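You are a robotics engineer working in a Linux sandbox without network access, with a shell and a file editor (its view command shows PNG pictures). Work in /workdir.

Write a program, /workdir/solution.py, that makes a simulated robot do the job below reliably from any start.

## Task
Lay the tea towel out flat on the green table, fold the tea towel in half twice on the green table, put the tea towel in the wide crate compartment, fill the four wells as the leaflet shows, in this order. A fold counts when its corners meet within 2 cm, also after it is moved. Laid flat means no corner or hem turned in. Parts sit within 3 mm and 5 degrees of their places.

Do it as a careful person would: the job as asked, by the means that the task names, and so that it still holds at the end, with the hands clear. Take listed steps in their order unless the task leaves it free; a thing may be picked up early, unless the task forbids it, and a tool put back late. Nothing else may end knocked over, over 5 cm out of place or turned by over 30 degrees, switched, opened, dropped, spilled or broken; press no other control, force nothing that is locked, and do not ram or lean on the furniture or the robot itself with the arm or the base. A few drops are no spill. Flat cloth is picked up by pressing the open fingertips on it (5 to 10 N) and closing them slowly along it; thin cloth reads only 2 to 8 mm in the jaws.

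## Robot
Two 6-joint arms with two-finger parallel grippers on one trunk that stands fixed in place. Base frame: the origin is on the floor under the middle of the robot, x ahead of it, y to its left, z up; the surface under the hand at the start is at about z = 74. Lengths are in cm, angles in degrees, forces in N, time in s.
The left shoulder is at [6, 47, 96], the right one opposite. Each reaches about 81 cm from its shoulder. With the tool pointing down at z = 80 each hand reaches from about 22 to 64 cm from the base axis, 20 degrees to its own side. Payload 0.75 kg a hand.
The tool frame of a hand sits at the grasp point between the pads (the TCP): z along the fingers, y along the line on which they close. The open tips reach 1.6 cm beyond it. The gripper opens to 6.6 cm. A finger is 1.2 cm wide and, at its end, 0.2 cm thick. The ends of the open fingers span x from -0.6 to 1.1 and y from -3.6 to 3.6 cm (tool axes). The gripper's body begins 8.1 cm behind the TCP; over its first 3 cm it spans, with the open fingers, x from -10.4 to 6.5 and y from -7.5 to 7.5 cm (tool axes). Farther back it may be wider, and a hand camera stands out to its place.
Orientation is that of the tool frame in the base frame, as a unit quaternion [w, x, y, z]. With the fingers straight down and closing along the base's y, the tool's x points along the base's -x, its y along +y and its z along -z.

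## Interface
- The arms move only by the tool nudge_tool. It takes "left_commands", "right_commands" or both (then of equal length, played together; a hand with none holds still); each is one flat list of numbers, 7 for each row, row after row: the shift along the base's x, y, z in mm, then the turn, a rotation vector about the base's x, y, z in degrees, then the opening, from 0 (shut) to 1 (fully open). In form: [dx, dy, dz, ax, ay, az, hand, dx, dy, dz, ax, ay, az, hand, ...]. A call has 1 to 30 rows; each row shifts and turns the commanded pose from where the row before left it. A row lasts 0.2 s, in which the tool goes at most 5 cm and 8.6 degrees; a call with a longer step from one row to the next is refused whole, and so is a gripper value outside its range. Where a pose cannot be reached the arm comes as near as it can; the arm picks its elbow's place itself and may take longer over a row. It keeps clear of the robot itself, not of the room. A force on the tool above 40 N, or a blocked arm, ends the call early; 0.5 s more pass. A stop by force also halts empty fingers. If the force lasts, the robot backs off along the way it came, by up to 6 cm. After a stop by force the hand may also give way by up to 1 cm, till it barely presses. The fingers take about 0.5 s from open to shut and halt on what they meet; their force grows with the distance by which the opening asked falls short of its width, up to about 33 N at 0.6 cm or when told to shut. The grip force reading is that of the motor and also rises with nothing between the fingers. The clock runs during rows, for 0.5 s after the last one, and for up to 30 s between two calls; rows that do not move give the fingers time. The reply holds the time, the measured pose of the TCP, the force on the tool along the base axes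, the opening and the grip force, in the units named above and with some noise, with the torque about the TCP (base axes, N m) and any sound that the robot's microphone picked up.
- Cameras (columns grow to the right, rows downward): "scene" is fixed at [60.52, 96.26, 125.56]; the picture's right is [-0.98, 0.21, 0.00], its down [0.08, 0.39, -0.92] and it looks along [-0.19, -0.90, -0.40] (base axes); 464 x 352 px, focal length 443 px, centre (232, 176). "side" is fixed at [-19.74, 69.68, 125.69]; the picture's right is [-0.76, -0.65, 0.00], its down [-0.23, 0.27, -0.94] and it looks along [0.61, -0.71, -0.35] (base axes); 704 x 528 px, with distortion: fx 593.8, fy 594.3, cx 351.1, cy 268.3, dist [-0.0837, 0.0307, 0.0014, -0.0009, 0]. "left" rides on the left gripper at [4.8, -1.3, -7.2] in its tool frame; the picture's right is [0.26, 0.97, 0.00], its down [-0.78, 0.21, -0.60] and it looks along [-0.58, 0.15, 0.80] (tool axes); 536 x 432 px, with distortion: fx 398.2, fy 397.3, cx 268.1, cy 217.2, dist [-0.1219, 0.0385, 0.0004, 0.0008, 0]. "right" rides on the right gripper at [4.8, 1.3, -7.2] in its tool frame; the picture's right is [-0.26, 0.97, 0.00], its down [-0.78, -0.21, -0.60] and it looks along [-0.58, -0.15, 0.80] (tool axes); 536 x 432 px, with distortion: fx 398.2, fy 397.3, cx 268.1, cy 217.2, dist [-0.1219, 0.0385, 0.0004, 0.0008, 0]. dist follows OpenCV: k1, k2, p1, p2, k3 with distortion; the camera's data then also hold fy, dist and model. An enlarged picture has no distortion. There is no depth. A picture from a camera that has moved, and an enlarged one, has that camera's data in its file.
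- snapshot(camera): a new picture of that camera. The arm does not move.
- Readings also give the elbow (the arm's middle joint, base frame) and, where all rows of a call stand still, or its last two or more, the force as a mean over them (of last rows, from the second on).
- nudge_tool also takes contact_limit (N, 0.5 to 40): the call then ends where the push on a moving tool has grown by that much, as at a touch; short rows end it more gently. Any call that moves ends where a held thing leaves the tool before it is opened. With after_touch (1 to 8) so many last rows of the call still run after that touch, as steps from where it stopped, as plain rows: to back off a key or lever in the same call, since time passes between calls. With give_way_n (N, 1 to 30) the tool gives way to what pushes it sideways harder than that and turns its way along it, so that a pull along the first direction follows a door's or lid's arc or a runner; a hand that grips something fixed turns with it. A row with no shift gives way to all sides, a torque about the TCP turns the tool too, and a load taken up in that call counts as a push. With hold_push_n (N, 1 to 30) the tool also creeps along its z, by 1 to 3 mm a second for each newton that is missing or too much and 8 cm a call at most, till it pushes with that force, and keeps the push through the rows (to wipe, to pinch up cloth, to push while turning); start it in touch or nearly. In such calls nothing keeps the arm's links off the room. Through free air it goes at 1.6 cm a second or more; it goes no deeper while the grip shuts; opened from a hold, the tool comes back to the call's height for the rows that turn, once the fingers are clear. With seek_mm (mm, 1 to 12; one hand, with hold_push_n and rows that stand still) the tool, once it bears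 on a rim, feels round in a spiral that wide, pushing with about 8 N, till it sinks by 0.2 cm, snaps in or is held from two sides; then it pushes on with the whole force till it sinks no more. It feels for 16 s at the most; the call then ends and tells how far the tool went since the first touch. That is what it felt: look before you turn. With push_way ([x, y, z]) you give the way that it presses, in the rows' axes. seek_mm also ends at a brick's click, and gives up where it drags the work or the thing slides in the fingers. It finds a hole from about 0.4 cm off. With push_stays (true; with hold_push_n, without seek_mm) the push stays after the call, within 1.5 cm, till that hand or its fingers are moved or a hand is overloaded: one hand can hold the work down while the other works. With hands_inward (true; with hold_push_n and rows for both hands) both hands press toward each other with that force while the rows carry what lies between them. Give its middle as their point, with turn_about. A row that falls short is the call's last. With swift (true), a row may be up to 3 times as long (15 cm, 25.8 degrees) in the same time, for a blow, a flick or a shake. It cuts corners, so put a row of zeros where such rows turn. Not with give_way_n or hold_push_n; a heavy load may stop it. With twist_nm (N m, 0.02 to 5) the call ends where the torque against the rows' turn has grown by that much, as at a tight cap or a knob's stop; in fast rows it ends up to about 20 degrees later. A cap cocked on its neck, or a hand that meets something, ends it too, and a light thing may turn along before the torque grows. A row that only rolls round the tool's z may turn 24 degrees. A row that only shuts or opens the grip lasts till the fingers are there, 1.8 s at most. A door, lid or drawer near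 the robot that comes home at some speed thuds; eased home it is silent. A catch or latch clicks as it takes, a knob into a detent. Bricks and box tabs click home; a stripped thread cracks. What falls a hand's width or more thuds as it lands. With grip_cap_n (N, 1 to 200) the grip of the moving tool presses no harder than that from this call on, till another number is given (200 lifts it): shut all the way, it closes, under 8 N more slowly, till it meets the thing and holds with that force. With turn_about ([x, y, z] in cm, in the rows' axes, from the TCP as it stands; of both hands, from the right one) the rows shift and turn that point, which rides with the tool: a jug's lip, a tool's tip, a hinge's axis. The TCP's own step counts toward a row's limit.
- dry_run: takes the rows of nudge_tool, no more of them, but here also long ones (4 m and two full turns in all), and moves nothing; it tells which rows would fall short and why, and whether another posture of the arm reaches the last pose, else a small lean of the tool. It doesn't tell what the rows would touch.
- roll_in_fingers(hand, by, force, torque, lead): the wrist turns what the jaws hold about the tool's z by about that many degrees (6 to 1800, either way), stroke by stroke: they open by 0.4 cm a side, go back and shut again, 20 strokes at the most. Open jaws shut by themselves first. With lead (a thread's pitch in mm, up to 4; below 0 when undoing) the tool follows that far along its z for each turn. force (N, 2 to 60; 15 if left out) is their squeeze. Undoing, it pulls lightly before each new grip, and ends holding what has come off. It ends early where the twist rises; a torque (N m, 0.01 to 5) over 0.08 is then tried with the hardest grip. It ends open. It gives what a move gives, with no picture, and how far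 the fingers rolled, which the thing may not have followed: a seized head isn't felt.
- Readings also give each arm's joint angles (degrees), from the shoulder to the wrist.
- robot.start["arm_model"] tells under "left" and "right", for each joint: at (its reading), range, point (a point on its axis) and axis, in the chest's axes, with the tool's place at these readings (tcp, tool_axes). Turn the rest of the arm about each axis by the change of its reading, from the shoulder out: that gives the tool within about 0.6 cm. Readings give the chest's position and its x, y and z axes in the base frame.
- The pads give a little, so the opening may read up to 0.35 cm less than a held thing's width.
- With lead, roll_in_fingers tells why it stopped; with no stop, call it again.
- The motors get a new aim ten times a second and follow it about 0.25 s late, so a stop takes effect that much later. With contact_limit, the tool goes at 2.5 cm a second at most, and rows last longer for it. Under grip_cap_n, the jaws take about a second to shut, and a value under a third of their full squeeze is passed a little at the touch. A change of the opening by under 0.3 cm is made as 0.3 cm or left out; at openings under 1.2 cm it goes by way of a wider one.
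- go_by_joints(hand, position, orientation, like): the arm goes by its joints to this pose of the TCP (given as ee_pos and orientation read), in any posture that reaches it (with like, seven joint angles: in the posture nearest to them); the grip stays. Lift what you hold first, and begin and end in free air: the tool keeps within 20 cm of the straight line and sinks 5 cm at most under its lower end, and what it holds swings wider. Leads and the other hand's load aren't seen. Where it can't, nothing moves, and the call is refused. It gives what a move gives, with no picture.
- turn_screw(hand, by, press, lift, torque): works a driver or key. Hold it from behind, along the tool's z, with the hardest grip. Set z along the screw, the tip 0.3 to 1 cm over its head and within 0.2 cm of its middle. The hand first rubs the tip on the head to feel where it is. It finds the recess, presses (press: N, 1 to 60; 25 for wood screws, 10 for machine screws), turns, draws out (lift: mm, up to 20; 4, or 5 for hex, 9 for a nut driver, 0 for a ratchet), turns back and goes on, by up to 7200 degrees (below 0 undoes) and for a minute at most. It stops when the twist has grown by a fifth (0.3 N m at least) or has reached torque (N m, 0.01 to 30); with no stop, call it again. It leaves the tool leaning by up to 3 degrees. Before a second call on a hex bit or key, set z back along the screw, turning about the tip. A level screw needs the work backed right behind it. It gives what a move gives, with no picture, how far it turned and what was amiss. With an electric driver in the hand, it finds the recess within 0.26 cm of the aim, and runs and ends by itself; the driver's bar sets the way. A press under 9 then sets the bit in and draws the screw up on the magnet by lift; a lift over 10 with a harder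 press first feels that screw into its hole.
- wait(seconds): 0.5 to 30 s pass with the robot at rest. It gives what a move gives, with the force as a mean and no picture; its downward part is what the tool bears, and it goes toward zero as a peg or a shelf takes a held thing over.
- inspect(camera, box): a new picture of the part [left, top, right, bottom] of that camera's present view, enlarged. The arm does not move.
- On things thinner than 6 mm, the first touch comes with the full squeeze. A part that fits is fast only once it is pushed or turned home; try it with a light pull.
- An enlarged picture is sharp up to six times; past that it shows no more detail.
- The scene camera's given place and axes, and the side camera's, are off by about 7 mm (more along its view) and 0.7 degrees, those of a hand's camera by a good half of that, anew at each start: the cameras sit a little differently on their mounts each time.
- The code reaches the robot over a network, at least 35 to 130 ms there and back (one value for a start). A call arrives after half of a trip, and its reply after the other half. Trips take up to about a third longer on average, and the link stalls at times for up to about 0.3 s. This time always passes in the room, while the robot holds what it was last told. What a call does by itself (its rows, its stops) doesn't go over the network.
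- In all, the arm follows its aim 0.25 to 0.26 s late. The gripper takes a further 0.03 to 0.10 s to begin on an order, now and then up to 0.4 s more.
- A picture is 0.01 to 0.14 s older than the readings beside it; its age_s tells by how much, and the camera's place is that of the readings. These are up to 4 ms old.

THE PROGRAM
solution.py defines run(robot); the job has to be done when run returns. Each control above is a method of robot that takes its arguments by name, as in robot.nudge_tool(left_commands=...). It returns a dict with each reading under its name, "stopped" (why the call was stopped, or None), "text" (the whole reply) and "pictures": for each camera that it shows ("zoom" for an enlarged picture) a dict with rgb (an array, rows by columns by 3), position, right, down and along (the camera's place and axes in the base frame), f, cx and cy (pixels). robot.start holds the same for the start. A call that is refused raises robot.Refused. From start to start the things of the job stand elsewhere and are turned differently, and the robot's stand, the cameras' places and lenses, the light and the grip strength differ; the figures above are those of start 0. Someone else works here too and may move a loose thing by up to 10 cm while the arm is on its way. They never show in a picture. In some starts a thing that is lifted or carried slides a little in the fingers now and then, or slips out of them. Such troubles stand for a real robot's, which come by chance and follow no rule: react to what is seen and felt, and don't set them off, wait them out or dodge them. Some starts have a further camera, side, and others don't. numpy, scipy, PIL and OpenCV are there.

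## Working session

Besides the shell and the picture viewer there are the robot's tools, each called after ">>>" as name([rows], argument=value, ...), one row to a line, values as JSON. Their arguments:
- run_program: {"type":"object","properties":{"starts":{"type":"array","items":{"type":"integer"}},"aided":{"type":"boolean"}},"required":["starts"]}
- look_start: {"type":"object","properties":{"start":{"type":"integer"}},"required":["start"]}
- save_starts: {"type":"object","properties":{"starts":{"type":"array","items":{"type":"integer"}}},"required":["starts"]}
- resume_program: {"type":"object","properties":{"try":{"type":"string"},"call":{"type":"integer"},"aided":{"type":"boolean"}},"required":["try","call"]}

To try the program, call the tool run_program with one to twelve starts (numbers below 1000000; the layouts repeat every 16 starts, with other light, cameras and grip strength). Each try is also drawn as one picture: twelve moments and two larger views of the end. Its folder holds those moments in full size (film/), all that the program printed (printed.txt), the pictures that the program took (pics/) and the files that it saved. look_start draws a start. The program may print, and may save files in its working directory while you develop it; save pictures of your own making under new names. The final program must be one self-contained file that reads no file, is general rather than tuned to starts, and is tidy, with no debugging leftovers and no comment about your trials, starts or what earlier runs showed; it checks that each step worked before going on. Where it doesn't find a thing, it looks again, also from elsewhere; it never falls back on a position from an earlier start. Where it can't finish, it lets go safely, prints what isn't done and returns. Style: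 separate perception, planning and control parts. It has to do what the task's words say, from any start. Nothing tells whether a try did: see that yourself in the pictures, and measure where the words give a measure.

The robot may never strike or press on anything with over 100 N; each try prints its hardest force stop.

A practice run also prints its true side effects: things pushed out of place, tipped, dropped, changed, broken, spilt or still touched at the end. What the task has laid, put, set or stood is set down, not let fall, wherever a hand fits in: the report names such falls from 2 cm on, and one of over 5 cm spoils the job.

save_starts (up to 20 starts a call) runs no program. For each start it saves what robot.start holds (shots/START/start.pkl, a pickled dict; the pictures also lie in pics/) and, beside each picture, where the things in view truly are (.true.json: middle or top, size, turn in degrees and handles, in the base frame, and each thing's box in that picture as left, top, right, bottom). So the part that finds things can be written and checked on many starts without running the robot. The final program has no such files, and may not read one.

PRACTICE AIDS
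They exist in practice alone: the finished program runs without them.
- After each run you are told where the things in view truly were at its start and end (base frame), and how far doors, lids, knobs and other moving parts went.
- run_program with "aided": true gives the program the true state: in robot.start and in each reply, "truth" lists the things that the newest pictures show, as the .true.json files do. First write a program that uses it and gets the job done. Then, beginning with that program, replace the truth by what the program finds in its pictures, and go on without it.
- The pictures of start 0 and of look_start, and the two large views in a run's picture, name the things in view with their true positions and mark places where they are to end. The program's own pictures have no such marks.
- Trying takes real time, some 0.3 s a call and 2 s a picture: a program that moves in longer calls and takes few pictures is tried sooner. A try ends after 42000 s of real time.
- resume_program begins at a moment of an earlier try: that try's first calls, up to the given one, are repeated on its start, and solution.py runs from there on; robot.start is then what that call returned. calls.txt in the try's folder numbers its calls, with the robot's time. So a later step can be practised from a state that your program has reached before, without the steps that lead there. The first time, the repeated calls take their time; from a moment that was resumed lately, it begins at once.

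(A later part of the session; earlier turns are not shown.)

```bash
cd /workdir; ls; ls src dev; wc -l src/* dev/*.py | tail -60
```

```text
__pycache__
dev
pics
runs
shots
solution.py
src
start0
view
dev:
an1.py
an2.py
build.sh
c0.py
c1.py
c2.py
c3.py
c4.py
c5.py
c6.py
c7.py
c8.py
cals.py
cals2.py
cl.py
cl2.py
cl3.py
cl4.py
cl5.py
core.py
crop.py
d2.pkl
devkit.py
e1.py
e10.py
e11.py
e12.py
e13.py
e14.py
e2.py
e3.py
e4.py
e5.py
e6.py
e7.py
e8.py
e9.py
f_plan_old.py
fake.py
g_rig_old.py
lib0.py
mkcal.py
model.py
ov.py
sh.py
show.py
t0.py
t1.py
t10.py
t2.py
t3.py
t4.py
t5.py
t6.py
t7.py
t8.py
t9.py
tools.py

src:
a_base.py
b_view.py
f_plan.py
g_rig.py
   147 src/b_view.py
   183 src/f_plan.py
   195 src/g_rig.py
    10 dev/an1.py
    15 dev/an2.py
    14 dev/c0.py
    50 dev/c1.py
    56 dev/c2.py
    10 dev/c3.py
    30 dev/c4.py
    46 dev/c5.py
    22 dev/c6.py
    26 dev/c7.py
    41 dev/c8.py
     2 dev/cals.py
     2 dev/cals2.py
   131 dev/cl.py
   115 dev/cl2.py
    75 dev/cl3.py
    97 dev/cl4.py
    85 dev/cl5.py
   704 dev/core.py
    11 dev/crop.py
    34 dev/devkit.py
    20 dev/e1.py
    96 dev/e10.py
    57 dev/e11.py
    49 dev/e12.py
     5 dev/e13.py
     7 dev/e14.py
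    25 dev/e2.py
    34 dev/e3.py
    98 dev/e4.py
    22 dev/e5.py
     6 dev/e6.py
    33 dev/e7.py
    48 dev/e8.py
    83 dev/e9.py
    29 dev/f_plan_old.py
    22 dev/fake.py
   139 dev/g_rig_old.py
    94 dev/lib0.py
    10 dev/mkcal.py
     2 dev/model.py
    22 dev/ov.py
     8 dev/sh.py
     8 dev/show.py
    13 dev/t0.py
    11 dev/t1.py
     5 dev/t10.py
    26 dev/t2.py
    27 dev/t3.py
    25 dev/t4.py
     5 dev/t5.py
    13 dev/t6.py
     7 dev/t7.py
    26 dev/t8.py
    12 dev/t9.py
    52 dev/tools.py
  3419 total
```

```bash
cd /workdir; cat src/a_base.py src/b_view.py
```

```text
"""Flatten and fold a tea towel, lay it in the gift crate and fill the crate's four wells.

Lengths are in cm and angles in degrees, in the robot's base frame.  The file has five
parts: geometry, perception, planning, control, and the steps of the job.
"""
import itertools
import math
from collections import namedtuple
from functools import cached_property

import cv2
import numpy as np
from scipy import ndimage
from scipy.optimize import least_squares
from scipy.spatial.transform import Rotation

HANDS = ("left", "right")
SIDE = {"left": 1, "right": -1}
TABLE_Z = 74.0
JAW_SPAN = 6.6
TIP_REACH = 1.6


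class Failure(Exception):
    """A step cannot be done."""


# ======================================================================================
# Geometry
# ======================================================================================

Pose = namedtuple("Pose", "p R")
UP = np.array([0.0, 0.0, 1.0])
TOOL_DOWN = np.diag([-1.0, 1.0, -1.0])


def unit(v):
    v = np.asarray(v, float)
    return v / (np.linalg.norm(v, axis=-1, keepdims=True) + 1e-12)


def norm(v):
    return np.linalg.norm(v, axis=-1)


def rot(axis, angle):
    """The turn about axis 0, 1 or 2."""
    c, s = math.cos(math.radians(angle)), math.sin(math.radians(angle))
    i, j = (axis + 1) % 3, (axis + 2) % 3
    R = np.eye(3)
    R[i, i], R[i, j], R[j, i], R[j, j] = c, -s, s, c
    return R


def turn_matrix(vector):
    return cv2.Rodrigues(np.radians(np.asarray(vector, float)))[0]


def turn_vector(R):
    return np.degrees(Rotation.from_matrix(R).as_rotvec())


def tool_axes(yaw=0.0, pitch=0.0, roll=0.0):
    """Fingers down and the camera facing along yaw; pitch leans the fingers that way."""
    return rot(2, yaw) @ rot(1, -pitch) @ rot(0, roll) @ TOOL_DOWN


def heading(v):
    return math.degrees(math.atan2(v[1], v[0]))


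def along(angle):
    return np.array([math.cos(math.radians(angle)), math.sin(math.radians(angle))])


def across(v):
    return np.stack([-v[..., 1], v[..., 0]], -1)


def wrap(angle, period=360.0):
    return (angle + period / 2) % period - period / 2


def at_height(xy, z):
    xy = np.asarray(xy, float)[..., :2]
    return np.concatenate([xy, np.broadcast_to(z, xy.shape[:-1])[..., None]], -1)


def blend(a, b, share):
    return Pose(a.p + (b.p - a.p) * share, turn_matrix(turn_vector(b.R @ a.R.T) * share) @ a.R)


def pose_gap(a, b, length, angle):
    """How many steps of that length and angle lie between two poses."""
    return max(norm(b.p - a.p) / length, norm(turn_vector(b.R @ a.R.T)) / angle)


def raised(pose, height):
    return Pose(pose.p + UP * height, pose.R)


class Arm:
    """One arm's kinematics, and how its true posture differs from the motors' readings."""

    JOINTS = [0, 1, 3, 4, 5, 6]
    FLANGE_TO_TOOL = np.array([[0.0, 0.0, 1.0], [0.0, 1.0, 0.0], [-1.0, 0.0, 0.0]])
    UPPER, ELBOW_CRANK, FOREARM, HAND = 30.594, 11.31, 30.0, 19.97
    FRICTION = np.array([0.30, 0.25, 0.28, 0.14, 0.08, 0.30])
    SOFTNESS = np.array([0.0, 0.18, 0.17, 1.1, 0.9, 0.0])
    # Joint offsets, the camera's turn and shift on its mount, and three joints' scale errors.
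    ERROR_SPREAD = np.array([1.0, 1.0, 1.0, 2.5, 2.5, 2.5] + [0.35] * 3 + [0.3] * 3 + [0.25] * 3)

    def __init__(self, hand, start):
        model = start["arm_model"][hand]
        self.hand = hand
        self.shoulder = np.add(model["point"][1], np.round(start["chest position"], 1))
        self.sign = np.array([-1.0, 1, 1, -1, 1, -1]) if hand == "left" else np.ones(6)
        self.low, self.high = np.array(model["range"], float)[self.JOINTS].T
        self.errors = np.zeros(len(self.ERROR_SPREAD))

    def links(self, q):
        """The axes of waist, forearm, wrist and flange, and the places of elbow and wrist."""
        q = q * self.sign
        waist = rot(2, q[0])
        elbow = self.shoulder + waist @ rot(1, q[1] + self.ELBOW_CRANK)[:, 2] * self.UPPER
        forearm = waist @ rot(1, q[1] + q[2] - 90)
        wrist = forearm @ rot(0, q[3])
        flange = wrist @ rot(1, q[4]) @ rot(0, q[5])
        return waist, forearm, wrist, flange, elbow, elbow + forearm[:, 0] * self.FOREARM

    def forward(self, q):
        flange, _, wrist = self.links(q)[3:]
        return Pose(wrist + flange[:, 0] * self.HAND, flange @ self.FLANGE_TO_TOOL)

    def inverse(self, pose, margin=0.0):
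        """The elbow-up joint angles for a pose, or None if they lack this much room."""
        w = pose.p - pose.R[:, 2] * self.HAND - self.shoulder
        d = norm(w)
        if not 12.0 < d < self.UPPER + self.FOREARM - 0.02:
            return None
        lift = math.acos((self.UPPER ** 2 + d * d - self.FOREARM ** 2) / (2 * self.UPPER * d))
        bend = math.acos((self.UPPER ** 2 + self.FOREARM ** 2 - d * d) / (2 * self.UPPER * self.FOREARM))
        q1 = heading(w)
        q2 = math.degrees(math.atan2(math.hypot(w[0], w[1]), w[2]) - lift) - self.ELBOW_CRANK
        q3 = 180 - math.degrees(bend) + self.ELBOW_CRANK
        N = (rot(2, q1) @ rot(1, q2 + q3 - 90)).T @ pose.R @ self.FLANGE_TO_TOOL.T
        wrist = np.degrees([math.atan2(N[1, 0], -N[2, 0]), math.acos(np.clip(N[0, 0], -1, 1)),
                            math.atan2(N[0, 1], N[0, 2])])
        q = np.r_[q1, q2, q3, wrist] * self.sign
        return q if self.room(q) >= margin else None

    def room(self, q):
        """How far the joints are from their ends, a straight elbow and a straight wrist."""
        return min((q - self.low).min(), (self.high - q).min(),
                   (q[2] - self.ELBOW_CRANK - 18) / 2, q[4] - 8)

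    def offset(self, q, errors=None):
        """True joint angles less their readings."""
        errors = self.errors if errors is None else errors
        scale = np.zeros(6)
        scale[[1, 2, 4]] = errors[12:15] * np.radians(q[[1, 2, 4]] - [20, 80, 80])
        return errors[:6] + scale

    def rest_error(self, q, direction, push=0.0):
        """How far each joint stops from its aim after moving in the given direction."""
        sag = self.sag(q, push)
        return sag - direction * (self.FRICTION + 0.35 * abs(sag))

    def sag(self, q, push=0.0):
        """How far each joint bends from its aim, with the fingertips pushing down by so many N."""
        waist, forearm, wrist, flange, elbow, centre = self.links(q)
        masses = [((self.shoulder + elbow) / 2, 0.8), ((elbow + centre) / 2, 0.75),
                  (centre + flange[:, 0] * 8 + flange[:, 2] * 1.5, 0.7),
                  (centre + flange[:, 0] * (self.HAND + TIP_REACH), -push / 9.81)]
        axes = [(self.shoulder, waist[:, 1], 0), (elbow, waist[:, 1], 1),
                (centre, forearm[:, 0], 2), (centre, wrist[:, 1], 2)]
        moments = [sum(kg * 0.0981 * ((c[0] - o[0]) * a[1] - (c[1] - o[1]) * a[0]) for c, kg in masses[i:])
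                   for o, a, i in axes]
        return np.r_[0.0, moments, 0.0] * self.sign * self.SOFTNESS


# ======================================================================================
# Perception: pictures and self-calibration
# ======================================================================================

def sample(image, uv):
    """Bilinear values of a float image at the pixels uv."""
    return ndimage.map_coordinates(image, [uv[..., 1], uv[..., 0]], order=1, mode="nearest")


def disc(radius):
    return cv2.getStructuringElement(cv2.MORPH_ELLIPSE, (2 * radius + 1, 2 * radius + 1))


def grown(mask, radius):
    return cv2.dilate(mask.astype(np.uint8), disc(radius)) > 0


def shrunk(mask, radius):
    return cv2.erode(mask.astype(np.uint8), disc(radius)) > 0


class View:
    """A hand camera's picture; its place follows the arm's latest calibration."""

    def __init__(self, picture, arm, q, opening):
        self.arm, self.q, self.opening = arm, q, opening
        self.rgb = np.ascontiguousarray(picture["rgb"], np.uint8)
        self.size = np.array(self.rgb.shape[1::-1])
        self.focal = np.array([picture["f"], picture.get("fy", picture["f"])])
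        self.centre = np.array([picture["cx"], picture["cy"]])
        self.dist = np.array(picture.get("dist", np.zeros(5)), float)
        tool = arm.forward(q)
        axes = Rotation.from_matrix(np.array([picture[k] for k in ("right", "down", "along")]).T).as_matrix()
        self.mount = Pose(tool.R.T @ (picture["position"] - tool.p), tool.R.T @ axes)
        self.cached = (None, None)

    def camera_with(self, errors):
        tool = self.arm.forward(self.q + self.arm.offset(self.q, errors))
        return Pose(tool.p + tool.R @ (self.mount.p + errors[9:12]), tool.R @ turn_matrix(errors[6:9]) @ self.mount.R)

    @property
    def camera(self):
        if self.cached[0] is not self.arm.errors:
            self.cached = (self.arm.errors, self.camera_with(self.arm.errors))
        return self.cached[1]

    def project(self, points, camera=None):
        """Pixels of points; those far outside the view land far outside the picture."""
        camera = camera or self.camera
        local = (points - camera.p) @ camera.R
        xy = np.clip(local[..., :2] / np.maximum(local[..., 2:], 1e-3), -3, 3)
        x, y = xy[..., 0], xy[..., 1]
        k1, k2, p1, p2, _ = self.dist
        r2 = x * x + y * y
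        radial = 1 + k1 * r2 + k2 * r2 * r2
        bent = np.stack([x * radial + 2 * p1 * x * y + p2 * (r2 + 2 * x * x),
                         y * radial + 2 * p2 * x * y + p1 * (r2 + 2 * y * y)], -1)
        return bent * self.focal + self.centre

    def local_rays(self, uv):
        K = np.array([[self.focal[0], 0, self.centre[0]], [0, self.focal[1], self.centre[1]], [0, 0, 1]])
        xy = cv2.undistortPoints(np.asarray(uv, float).reshape(-1, 1, 2), K, self.dist).reshape(-1, 2)
        return unit(at_height(xy, 1.0))

    def on_plane(self, uv, z):
        """Where the pixels' lines of sight meet the level z."""
        rays = self.local_rays(uv) @ self.camera.R.T
        return self.camera.p + rays * ((z - self.camera.p[2]) / np.minimum(rays[:, 2], -1e-3))[:, None]

    def inside(self, uv, border=2):
        return ((uv >= border) & (uv <= self.size - 1 - border)).all(-1)

    @cached_property
    def smooth(self):
        return cv2.GaussianBlur(self.rgb.astype(np.float32), (0, 0), 0.8)

    @cached_property
    def fingers(self):
        """The pixels that the hand's own fingers hide."""
        dark = shrunk(self.smooth.max(2) < 70, 2)
        labels = cv2.connectedComponents(dark.astype(np.uint8))[1]
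        keep = [k for k in np.unique(np.r_[labels[-1], labels[150:, 0], labels[150:, -1]]) if k]
        return grown(np.isin(labels, keep), 7)

    @cached_property
    def features(self):
        """Lines of sight, descriptors and weights of the picture's keypoints."""
        sift = cv2.SIFT_create(900, contrastThreshold=0.012, enable_precise_upscale=True)
        points, descriptors = sift.detectAndCompute(cv2.cvtColor(self.rgb, cv2.COLOR_RGB2GRAY),
                                                    (~self.fingers).astype(np.uint8))
        if len(points) < 2:
            return None
        return (self.local_rays([k.pt for k in points]), np.sqrt(descriptors / descriptors.sum(1, keepdims=True)),
                1 / np.hypot(1, np.array([k.size for k in points]) / 6))


class Matches:
    """Keypoints seen in two pictures each: their lines of sight have to meet."""

    def __init__(self, views):
        self.views = [v for v in views if v.features]
        rows = []
        for (a, first), (b, second) in itertools.combinations(enumerate(self.views), 2):
            likeness = first.features[1] @ second.features[1].T
            best = likeness.argmax(1)
            gaps = np.sqrt(np.maximum(2 - 2 * np.partition(likeness, -2, axis=1)[:, -2:], 1e-9))
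            i = np.flatnonzero((likeness.argmax(0)[best] == np.arange(len(best))) & (gaps[:, 1] < 0.75 * gaps[:, 0]))
            if len(i) >= 8:
                weight = np.minimum(first.features[2][i], second.features[2][best[i]]) * min(1.0, (60 / len(i)) ** 0.5)
                rows.append(np.c_[np.tile([a, b], (len(i), 1)), first.features[0][i], second.features[0][best[i]], weight])
        table = np.vstack(rows) if rows else np.zeros((0, 9))
        self.first, self.second = table[:, :2].T.astype(int)
        self.rays, self.weight = (table[:, 2:5], table[:, 5:8]), table[:, 8]

    def misses(self, cameras):
        """By how many pixels each pair of lines of sight misses."""
        p, R = (np.array(part) for part in zip(*(cameras[v] for v in self.views)))
        a = np.einsum("nij,nj->ni", R[self.first], self.rays[0])
        b = np.einsum("nij,nj->ni", R[self.second], self.rays[1])
        base = p[self.second] - p[self.first]
        spread = np.sqrt((np.cross(a, base) ** 2).sum(1) + (np.cross(b, base) ** 2).sum(1) + 1e-9)
        return (np.cross(a, b) * base).sum(1) / spread * 400


def robust_step(residuals, x, scale, spread, mean=0.0):
    """One Gauss-Newton step on residuals(x) -> (misses, weights), with a prior on x."""
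    r, weight = residuals(x)
    J = np.array([(residuals(x + 1e-3 * e)[0] - r) / 1e-3 for e in np.eye(len(x))]).T
    W = (weight / scale / (1 + (r / scale) ** 2)) ** 2
    information = J.T @ (J * W[:, None]) + np.diag(1 / spread ** 2)
    return x - np.linalg.solve(information, J.T @ (W * r) + (x - mean) / spread ** 2), information


def calibrate_by_features(arms, matches):
    """Set the arms' errors so that the matches fit; returns the share that does."""
    def residuals(x):
        errors = dict(zip(HANDS, np.split(x, 2)))
        return matches.misses({v: v.camera_with(errors[v.arm.hand]) for v in matches.views}), matches.weight / 2

    x = np.concatenate([arms[h].errors for h in HANDS])
    for scale in np.repeat([20, 8, 3, 1.2, 0.6], 3):
        x = robust_step(residuals, x, scale, np.tile(Arm.ERROR_SPREAD, 2))[0]
    for hand, errors in zip(HANDS, np.split(x, 2)):
        arms[hand].errors = errors
    return np.mean(abs(residuals(x)[0]) < 1.2)
```

```bash
cd /workdir; cat src/f_plan.py src/g_rig.py
```

```text
# ======================================================================================
# Planning
# ======================================================================================

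CAMERA_PLACE = {"left": np.array([4.8, -1.3, -7.2]), "right": np.array([4.8, 1.3, -7.2])}
# The line of sight through the middle of the gap that the open fingers leave.
CAMERA_SIGHT = {"left": unit([-0.46, 0.15, 0.89]), "right": unit([-0.46, -0.15, 0.89])}
FINGERTIP = np.array([0.25, 0.0, TIP_REACH])
CRUISE_Z = 87.0
HOME = {h: Pose(np.array([33.0, 38.0 * SIDE[h], 100.0]), tool_axes()) for h in HANDS}


def viewing_pose(hand, target, distance, R):
    return Pose(np.asarray(target, float) - R @ (CAMERA_SIGHT[hand] * distance + CAMERA_PLACE[hand]), R)


# Looks over the whole table from varied postures: x and y looked at, distance, yaw, pitch, roll.
SURVEY = {
    "left": [(42, 32, 46, 0, -18, 0), (62, 34, 46, 15, 4, 0), (58, 14, 46, -20, 8, -14), (48, 26, 30, -95, 0, 10),
             (38, 14, 36, -50, -22, 6), (46, -2, 40, -25, -2, -16), (48, 0, 32, -60, 8, 0), (46, -4, 44, -95, -4, 18),
             (44, -36, 60, -75, 26, 8), (62, -26, 56, -50, 30, -10)],
    "right": [(48, -6, 44, 25, 0, 16), (46, -8, 32, 45, 10, 0), (48, -8, 42, 75, 0, -6), (44, -34, 30, 80, -6, -14),
              (44, -46, 36, 50, -14, 10), (46, -44, 44, 0, -10, 0), (46, -48, 40, -40, -4, -14), (44, -46, 28, 10, 0, -14),
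              (66, -42, 44, 0, 26, 0), (62, -34, 46, 10, 16, 14)],
}


def survey_poses():
    return [{h: viewing_pose(h, (x, y, TABLE_Z + 2), distance, tool_axes(*angles))
             for h, (x, y, distance, *angles) in zip(HANDS, looks)} for looks in zip(*(SURVEY[h] for h in HANDS))]


def tip_pose(tip, R):
    return Pose(np.asarray(tip, float) - R @ FINGERTIP, R)


def tip_of(pose):
    return pose.p + pose.R @ FINGERTIP


def reaching(arm, tip, R, margin=3.0):
    """The fingertips at a point, the tool leaned from the axes R as little as reach demands."""
    axis = at_height(-across(unit((tip - arm.shoulder)[:2])), 0.0)
    for lean in range(0, 100, 2):
        pose = tip_pose(tip, turn_matrix(axis * lean) @ R)
        if arm.inverse(pose, margin) is not None:
            return pose
    raise Failure(f"the {arm.hand} hand cannot reach {np.round(tip)}")


# ---- keeping clear

class Block:
    """An obstacle: a box on the table whose near face may lean back."""

    def __init__(self, centre, yaw, half, top, slope=0.0):
        u, v, foot = at_height(along(yaw), 0.0), at_height(along(yaw + 90), 0.0), at_height(centre, TABLE_Z)
        self.normals = np.array([u, v, -v, unit(UP * slope - u), UP])
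        faces = [foot + u * half[0], foot + v * half[1], foot - v * half[1], foot - u * half[0], UP * top]
        self.offsets = (self.normals * faces).sum(1)

    def distance(self, points):
        beyond = points @ self.normals.T - self.offsets
        return norm(np.maximum(beyond, 0)) + np.minimum(beyond.max(-1), 0)


STAND = Block((0, 0), 0, (20, 100), 83.0)
# Balls that cover the gripper's body: x, y, z in the tool frame, and radius.
GRIPPER_BALLS = np.array([(0, 5.3, -10, 2.6), (0, -5.3, -10, 2.6), (0, 0, -11, 3.6), (-7.2, 0, -10.5, 3.3),
                          (-7.5, 0, -13.5, 3.3), (4.6, 0, -9, 2.6), (0, 0, -15.5, 4), (0, 0, -20, 4)])


def arm_balls(arm, q, width):
    """Centres and radii of balls that cover a hand and its forearm."""
    tool, (elbow, wrist) = arm.forward(q), arm.links(q)[4:]
    fingers = [(0.25, side * (width / 2 + h / 4), TIP_REACH - h, 0.6 + h / 4) for side in (1, -1) for h in (0.7, 2, 4, 6.5)]
    local = np.vstack([fingers, GRIPPER_BALLS])
    forearm = wrist + np.outer([0.2, 0.4, 0.6, 0.8], elbow - wrist)
    return np.vstack([tool.p + local[:, :3] @ tool.R.T, forearm]), np.r_[local[:, 3], [3.6] * 4]


def gap_to_blocks(balls, blocks):
    return min((block.distance(balls[0]) - balls[1]).min() for block in blocks)


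def gap_between(a, b):
    return (norm(a[0][:, None] - b[0]) - a[1][:, None] - b[1]).min()


def joint_tracks(routes):
    """Fine steps through each hand's list of joint angles, with the hands in step."""
    counts = 1 + np.max([abs(np.diff(route, axis=0)).max(1) for route in routes.values()], axis=0) // 3
    times = np.concatenate([[0]] + [i + np.arange(1, n + 1) / n for i, n in enumerate(counts)])
    return {h: np.array([np.interp(times, np.arange(len(route)), q) for q in np.transpose(route)]).T
            for h, route in routes.items()}


def plan_travel(arms, now, ends, blocks):
    """Joint tracks, stage by stage, that take hands over the things and past each other."""
    def over(hand, q, z):
        pose = arms[hand].forward(q)
        if pose.p[2] >= z:
            return q
        return arms[hand].inverse(reaching(arms[hand], tip_of(raised(pose, z - pose.p[2])), pose.R, -2), -2)

    def expand(stages, z):
        state, tracks, least = dict(now), [], 9.0
        for stage in stages:
            routes = {h: [state[h], over(h, state[h], z), over(h, q, z), q] for h, q in stage.items()}
            tracks.append(joint_tracks(routes))
            for i in range(2, len(next(iter(tracks[-1].values()))), 2):
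                state.update({h: track[i] for h, track in tracks[-1].items()})
                balls = {h: arm_balls(arms[h], state[h], JAW_SPAN) for h in HANDS}
                least = min([least, gap_between(*balls.values())] + [gap_to_blocks(balls[h], blocks) for h in stage
                                                                    if balls[h][0][0, 2] > CRUISE_Z - 4])
            state.update(stage)
        return least, tracks

    home = {h: arms[h].inverse(HOME[h]) for h in HANDS}
    singly = [{h: q} for h, q in ends.items()]
    aside = [{h: home[h]} for h in HANDS]
    orders = [[ends], singly, singly[::-1]] if len(ends) == 2 else [[ends], [dict(home, **ends)]]
    orders += [[step, ends] for step in aside] + [[home, ends], aside + singly, aside[::-1] + singly[::-1]]
    best = (-math.inf, None)
    for z, stages in itertools.product((CRUISE_Z, CRUISE_Z + 8), orders):
        best = max(best, expand(stages, z), key=lambda plan: round(plan[0], 1))
        if best[0] >= 1.0:
            break
    if best[0] < -1.0:
        raise Failure("there is no free way for the hands")
    return best[1]


def plan_look(arm, target, distance, blocks):
    """A clear pose from which a hand's camera looks at a point as steeply as reach allows."""
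    target = at_height(target, TABLE_Z) if len(target) == 2 else np.asarray(target, float)
    bearing = heading(target - arm.shoulder)
    for pitch, swing in itertools.product(range(-24, 49, 4), (0, -30, 30)):
        pose = viewing_pose(arm.hand, target, distance, tool_axes(bearing + swing, pitch))
        q = arm.inverse(pose, 2)
        if q is not None and pose.p[2] > CRUISE_Z - 2 and gap_to_blocks(arm_balls(arm, q, JAW_SPAN), blocks) > 2:
            return pose
    if distance > 60:
        raise Failure(f"the {arm.hand} hand cannot look at {np.round(target)}")
    return plan_look(arm, target, distance + 6, blocks)


# ---- pinching and carrying cloth

class Pinch:
    """One fingertip stands on the cloth at a spot; the other sweeps the hem up against it."""

    def __init__(self, arm, spot, out, width, yaw, pitch, layers=1, sweep=1.0):
        self.arm, self.spot, self.out, self.width, self.yaw, self.pitch = arm, spot, out, width, yaw, pitch
        self.step, self.sweep = 0.1 * layers * (layers > 1), sweep
        self.turn = 0.0

    def pose(self, width, z):
        """The hand with the jaws that wide and the outer fingertip at the height z."""
        slope = self.step / max(width + 0.2, 1.5)
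        R = turn_matrix(at_height(across(self.out), 0.0) * math.degrees(math.asin(slope))) @ tool_axes(self.yaw, self.pitch)
        middle = self.spot + self.out * (self.width - self.sweep * (self.width - width)) / 2
        return tip_pose(at_height(middle, z + (width / 2 + 0.1) * slope + 0.6 * abs(R[2, 0])), R)

    def carried(self, tip, turn=None):
        """The hand with the pinched spot at a point, turned about the vertical since the pinch."""
        return reaching(self.arm, tip, tool_axes(self.yaw + (self.turn if turn is None else turn)))


def pinch_options(arm, spot, out, width, blocks, turn=0.0, **kind):
    """The ways to make a pinch that is later turned by so much, with their costs."""
    bearing = heading(spot - arm.shoulder[:2])
    for flip in (90, -90):
        yaw = bearing + wrap(heading(out) + flip - bearing)
        for pitch in sorted(range(-36, 46, 3), key=abs):
            pinch = Pinch(arm, spot, out, width, yaw, pitch, **kind)
            joints = [arm.inverse(pinch.pose(w, TABLE_Z + z), 2) for w, z in ((width, 0), (width, 2.5), (0.4, 0), (0.4, 2.5))]
            if all(q is not None for q in joints) and gap_to_blocks(arm_balls(arm, joints[0], width), blocks) > 0.5:
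                roll = max(abs(yaw - bearing), abs(yaw + turn - bearing))
                yield abs(pitch) + 0.1 * roll + 2 * max(0, roll - 135), pinch
                break


# ======================================================================================
# Control
# ======================================================================================

class Rig:
    """Moves the hands to true poses, making up for joint errors, sag and friction."""

    ROW_TIME = 0.2

    def __init__(self, robot):
        self.robot = robot
        self.reading = robot.start
        self.arms = {h: Arm(h, robot.start) for h in HANDS}
        self.blocks = [STAND]
        self.width = {h: JAW_SPAN for h in HANDS}
        self.push = {h: 0.0 for h in HANDS}
        self.goal, self.aim, self.drag, self.pivot, self.unsure = {}, {}, {}, {}, {}
        for hand in HANDS:
            self.drag[hand] = np.zeros(6)
            self.resync(hand)

    # ---- readings

    def read_joints(self, hand):
        return np.array(self.reading[hand + "_joint angles"], float)[Arm.JOINTS]

    def joints(self, hand):
        q = self.read_joints(hand)
        return q + self.arms[hand].offset(q)

    def pose(self, hand):
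        return self.arms[hand].forward(self.joints(hand))

    def opening(self, hand):
        return self.reading[hand + "_opening"]

    def force(self, hand):
        return np.array(self.reading[hand + "_force"], float)

    def look(self, hand):
        picture = self.robot.snapshot(camera=hand)["pictures"][hand]
        return View(picture, self.arms[hand], self.read_joints(hand), self.opening(hand))

    # ---- moving

    def aim_for(self, hand, q):
        """The pose to ask for so that the joints come to rest at the true angles q."""
        arm = self.arms[hand]
        return arm.forward(q - arm.offset(q) - arm.rest_error(q, self.drag[hand], self.push[hand]))

    def resync(self, hand):
        """Take the motors' aim anew from where the hand rests."""
        self.goal[hand] = self.pivot[hand] = self.joints(hand)
        self.aim[hand] = self.aim_for(hand, self.goal[hand])
        self.unsure[hand] = False

    def target(self, hand):
        """The true pose that the hand was last sent to."""
        return self.arms[hand].forward(self.goal[hand])

    def next_row(self, hand, q, width, push):
        """The row that takes the hand on to the joint angles q."""
        self.push[hand] = push
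        moved = q - self.pivot[hand]
        self.drag[hand] = np.where(abs(moved) > 0.2, np.sign(moved), self.drag[hand])
        self.pivot[hand] = np.where(moved * self.drag[hand] > 0, q, self.pivot[hand])
        before, after = self.aim[hand], self.aim_for(hand, q)
        after = blend(before, after, 1 / max(1.0, pose_gap(before, after, 4.9, 8.4)))
        self.goal[hand], self.aim[hand], self.width[hand] = q, after, width
        return [*(after.p - before.p) * 10, *turn_vector(after.R @ before.R.T), min(1.0, width / JAW_SPAN)]

    def play(self, tracks, widths=None, pushes=None, **options):
        """Run rows of joint angles, jaw widths and downward pushes per hand; False if cut short."""
        count = max(len(track) for track in tracks.values())
        for first in range(0, count, 30):
            commands = {}
            for hand, track in tracks.items():
                columns = track, (widths or {}).get(hand, [self.width[hand]]), (pushes or {}).get(hand, [0.0])
                rows = [self.next_row(hand, *(column[min(i, len(column) - 1)] for column in columns))
                        for i in range(first, min(first + 30, count))]
                commands[hand + "_commands"] = [float(x) for row in rows for x in row]
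            self.reading = self.robot.nudge_tool(**commands, **options)
            if self.reading["stopped"] or "out of reach" in self.reading["text"]:
                for hand in tracks:
                    self.resync(hand)
                    self.unsure[hand] = True
                return False
        return True

    def track(self, hand, poses, counts, by_joints=False):
        """Joint angles row by row, from the hand's goal through the poses."""
        arm, track = self.arms[hand], []
        q, pose = self.goal[hand], self.target(hand)
        for goal, count in zip(poses, counts):
            end = arm.inverse(goal, -6)
            for share in np.arange(1, count + 1) / count:
                if by_joints and end is not None:
                    track.append(q + (end - q) * share)
                else:
                    track.append(arm.inverse(blend(pose, goal, share), -6))
            if any(step is None for step in track) or (by_joints and abs(end - q).max() > 200):
                raise Failure(f"the {hand} hand cannot reach {np.round(goal.p)}")
            q, pose = end, goal
        return track

    def follow(self, fine, speed, widths=None, ease=True, calm=False, **options):
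        """Run finely stepped joint tracks at speed cm/s; calm ones do not set hanging cloth swinging."""
        step, rows = min(speed * self.ROW_TIME, 3.6), 1e-6
        for hand, joints in fine.items():
            poses = [self.arms[hand].forward(q) for q in joints]
            gaps = [pose_gap(a, b, step, min(6.5, 2 + 2 * step)) for a, b in zip(poses, poses[1:])]
            rows = np.maximum(rows, np.maximum(gaps, abs(np.diff(joints, axis=0)).max(1) / 11))
        clock = np.r_[0, np.cumsum(rows)]
        times = np.linspace(0, clock[-1], math.ceil(clock[-1]) + 1)
        times = np.r_[times[1:-1], times[-1] - times[1] * np.array([0.35, 0.08] * (ease and not calm) + [0])]
        times = np.pad(times, 3 * calm, constant_values=(0, times[-1]))
        window = np.ones(4) / 4 if calm else np.ones(1)
        tracks = {h: list(np.array([np.convolve(np.interp(times, clock, q), window, "valid") for q in joints.T]).T)
                  for h, joints in fine.items()}
        return self.play(tracks, {h: [w] for h, w in (widths or {}).items()}, **options)

    def move(self, paths, speed=15.0, by_joints=False, **options):
        """Move the hands together through their poses (one or a list per hand)."""
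        paths = {h: [p] if isinstance(p, Pose) else list(p) for h, p in paths.items()}
        counts = np.max([[1 + int(pose_gap(a, b, 1.5, 4)) for a, b in zip([self.target(h)] + poses, poses)]
                         for h, poses in paths.items()], axis=0)
        fine = {h: np.array([self.goal[h]] + self.track(h, poses, counts, by_joints)) for h, poses in paths.items()}
        return self.follow(fine, speed, **options)

    def travel(self, goals, widths=None, speed=20.0, ease=True):
        """Take hands to poses by a free way; a hand that is in the way goes home."""
        ends = {h: self.arms[h].inverse(pose, -2) for h, pose in goals.items()}
        if any(q is None for q in ends.values()):
            raise Failure("a hand cannot reach its goal")
        stages = plan_travel(self.arms, self.goal, ends, self.blocks)
        for stage in stages:
            last = stage is stages[-1]
            if not self.follow(stage, speed, widths, ease and last) and not last:
                raise Failure("a hand was stopped on its way")

    def settle(self, hands, tolerance=0.15, tries=3):
        """Correct what the hands, in free air, are still off their goals."""
        for _ in range(tries):
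            goals = {h: self.goal[h] for h in hands if norm(self.pose(h).p - self.target(h).p) > tolerance}
            if not goals:
                return
            for hand in goals:
                self.resync(hand)
            self.play({h: [q, q] for h, q in goals.items()})

    def jaws(self, widths, rows=2, goals=None, **options):
        """Open or shut the jaws evenly over so many rows, while the hands go on to goals."""
        goals = {h: (goals or {}).get(h, raised(self.target(h), 0.02)) for h in widths}
        tracks = {h: self.track(h, [goals[h]], [rows + 1]) for h in widths}
        ramps = {h: np.linspace(self.width[h], w, rows + 1)[1:] for h, w in widths.items()}
        return self.play(tracks, ramps, **options)

    # ---- cloth

    def pinch(self, pinches, push=7.0, rows=6):
        """Press the fingertips down, shut them along the table and lift; returns the hands that hold."""
        z = TABLE_Z + 0.2
        self.travel({h: k.pose(k.width, z + 2.3) for h, k in pinches.items()},
                    {h: k.width for h, k in pinches.items()}, ease=False)
        self.move({h: k.pose(k.width, z + 1.2) for h, k in pinches.items()}, 8)
        self.settle(pinches, 0.2, 2)
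        down = {h: k.pose(k.width, z) for h, k in pinches.items()}
        self.play({h: self.track(h, [pose, pose], [3, 3]) for h, pose in down.items()}, None,
                  {h: [0, 0, 0, push / 2, push] for h in down})
        level = {h: z + np.clip(self.pose(h).p[2] - pose.p[2], -0.5, 0.8) for h, pose in down.items()}
        widths = {h: [*np.linspace(k.width, 0, rows + 1), 0, 0] for h, k in pinches.items()}
        tracks = {h: self.track(h, [k.pose(max(0.4, w), level[h]) for w in [k.width] + widths[h][:-1]], [1] * (rows + 3))
                  for h, k in pinches.items()}
        self.play(tracks, widths, {h: [push] for h in pinches})
        self.move({h: k.pose(0.4, z + 2.5) for h, k in pinches.items()}, 7, ease=False)
        return [h for h in pinches if self.holds_cloth(h)]

    def holds_cloth(self, hand):
        return self.opening(hand) > 0.07

    def carry(self, pinches, stations, speed=12.0, **options):
        """Take pinched cloth through stations, each of which gives per hand a point and a turn."""
        paths = {h: [k.carried(*station[h]) for station in stations] for h, k in pinches.items()}
        for hand, pinch in pinches.items():
            pinch.turn = stations[-1][hand][1]
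        return self.move(paths, speed, by_joints=True, **options)

    def let_go(self, pinches, width=3.5, rise=5.0):
        """Open the outer fingers only, and rise."""
        outs = {h: at_height(along(heading(k.out) + k.turn), 0.0) for h, k in pinches.items()}
        tips = {h: tip_of(self.target(h)) + outs[h] * (width / 2 - 0.2) for h in pinches}
        self.jaws({h: width for h in pinches}, 4, {h: k.carried(tips[h]) for h, k in pinches.items()})
        self.move({h: k.carried(tips[h] + UP * rise) for h, k in pinches.items()}, 10, ease=False)
```

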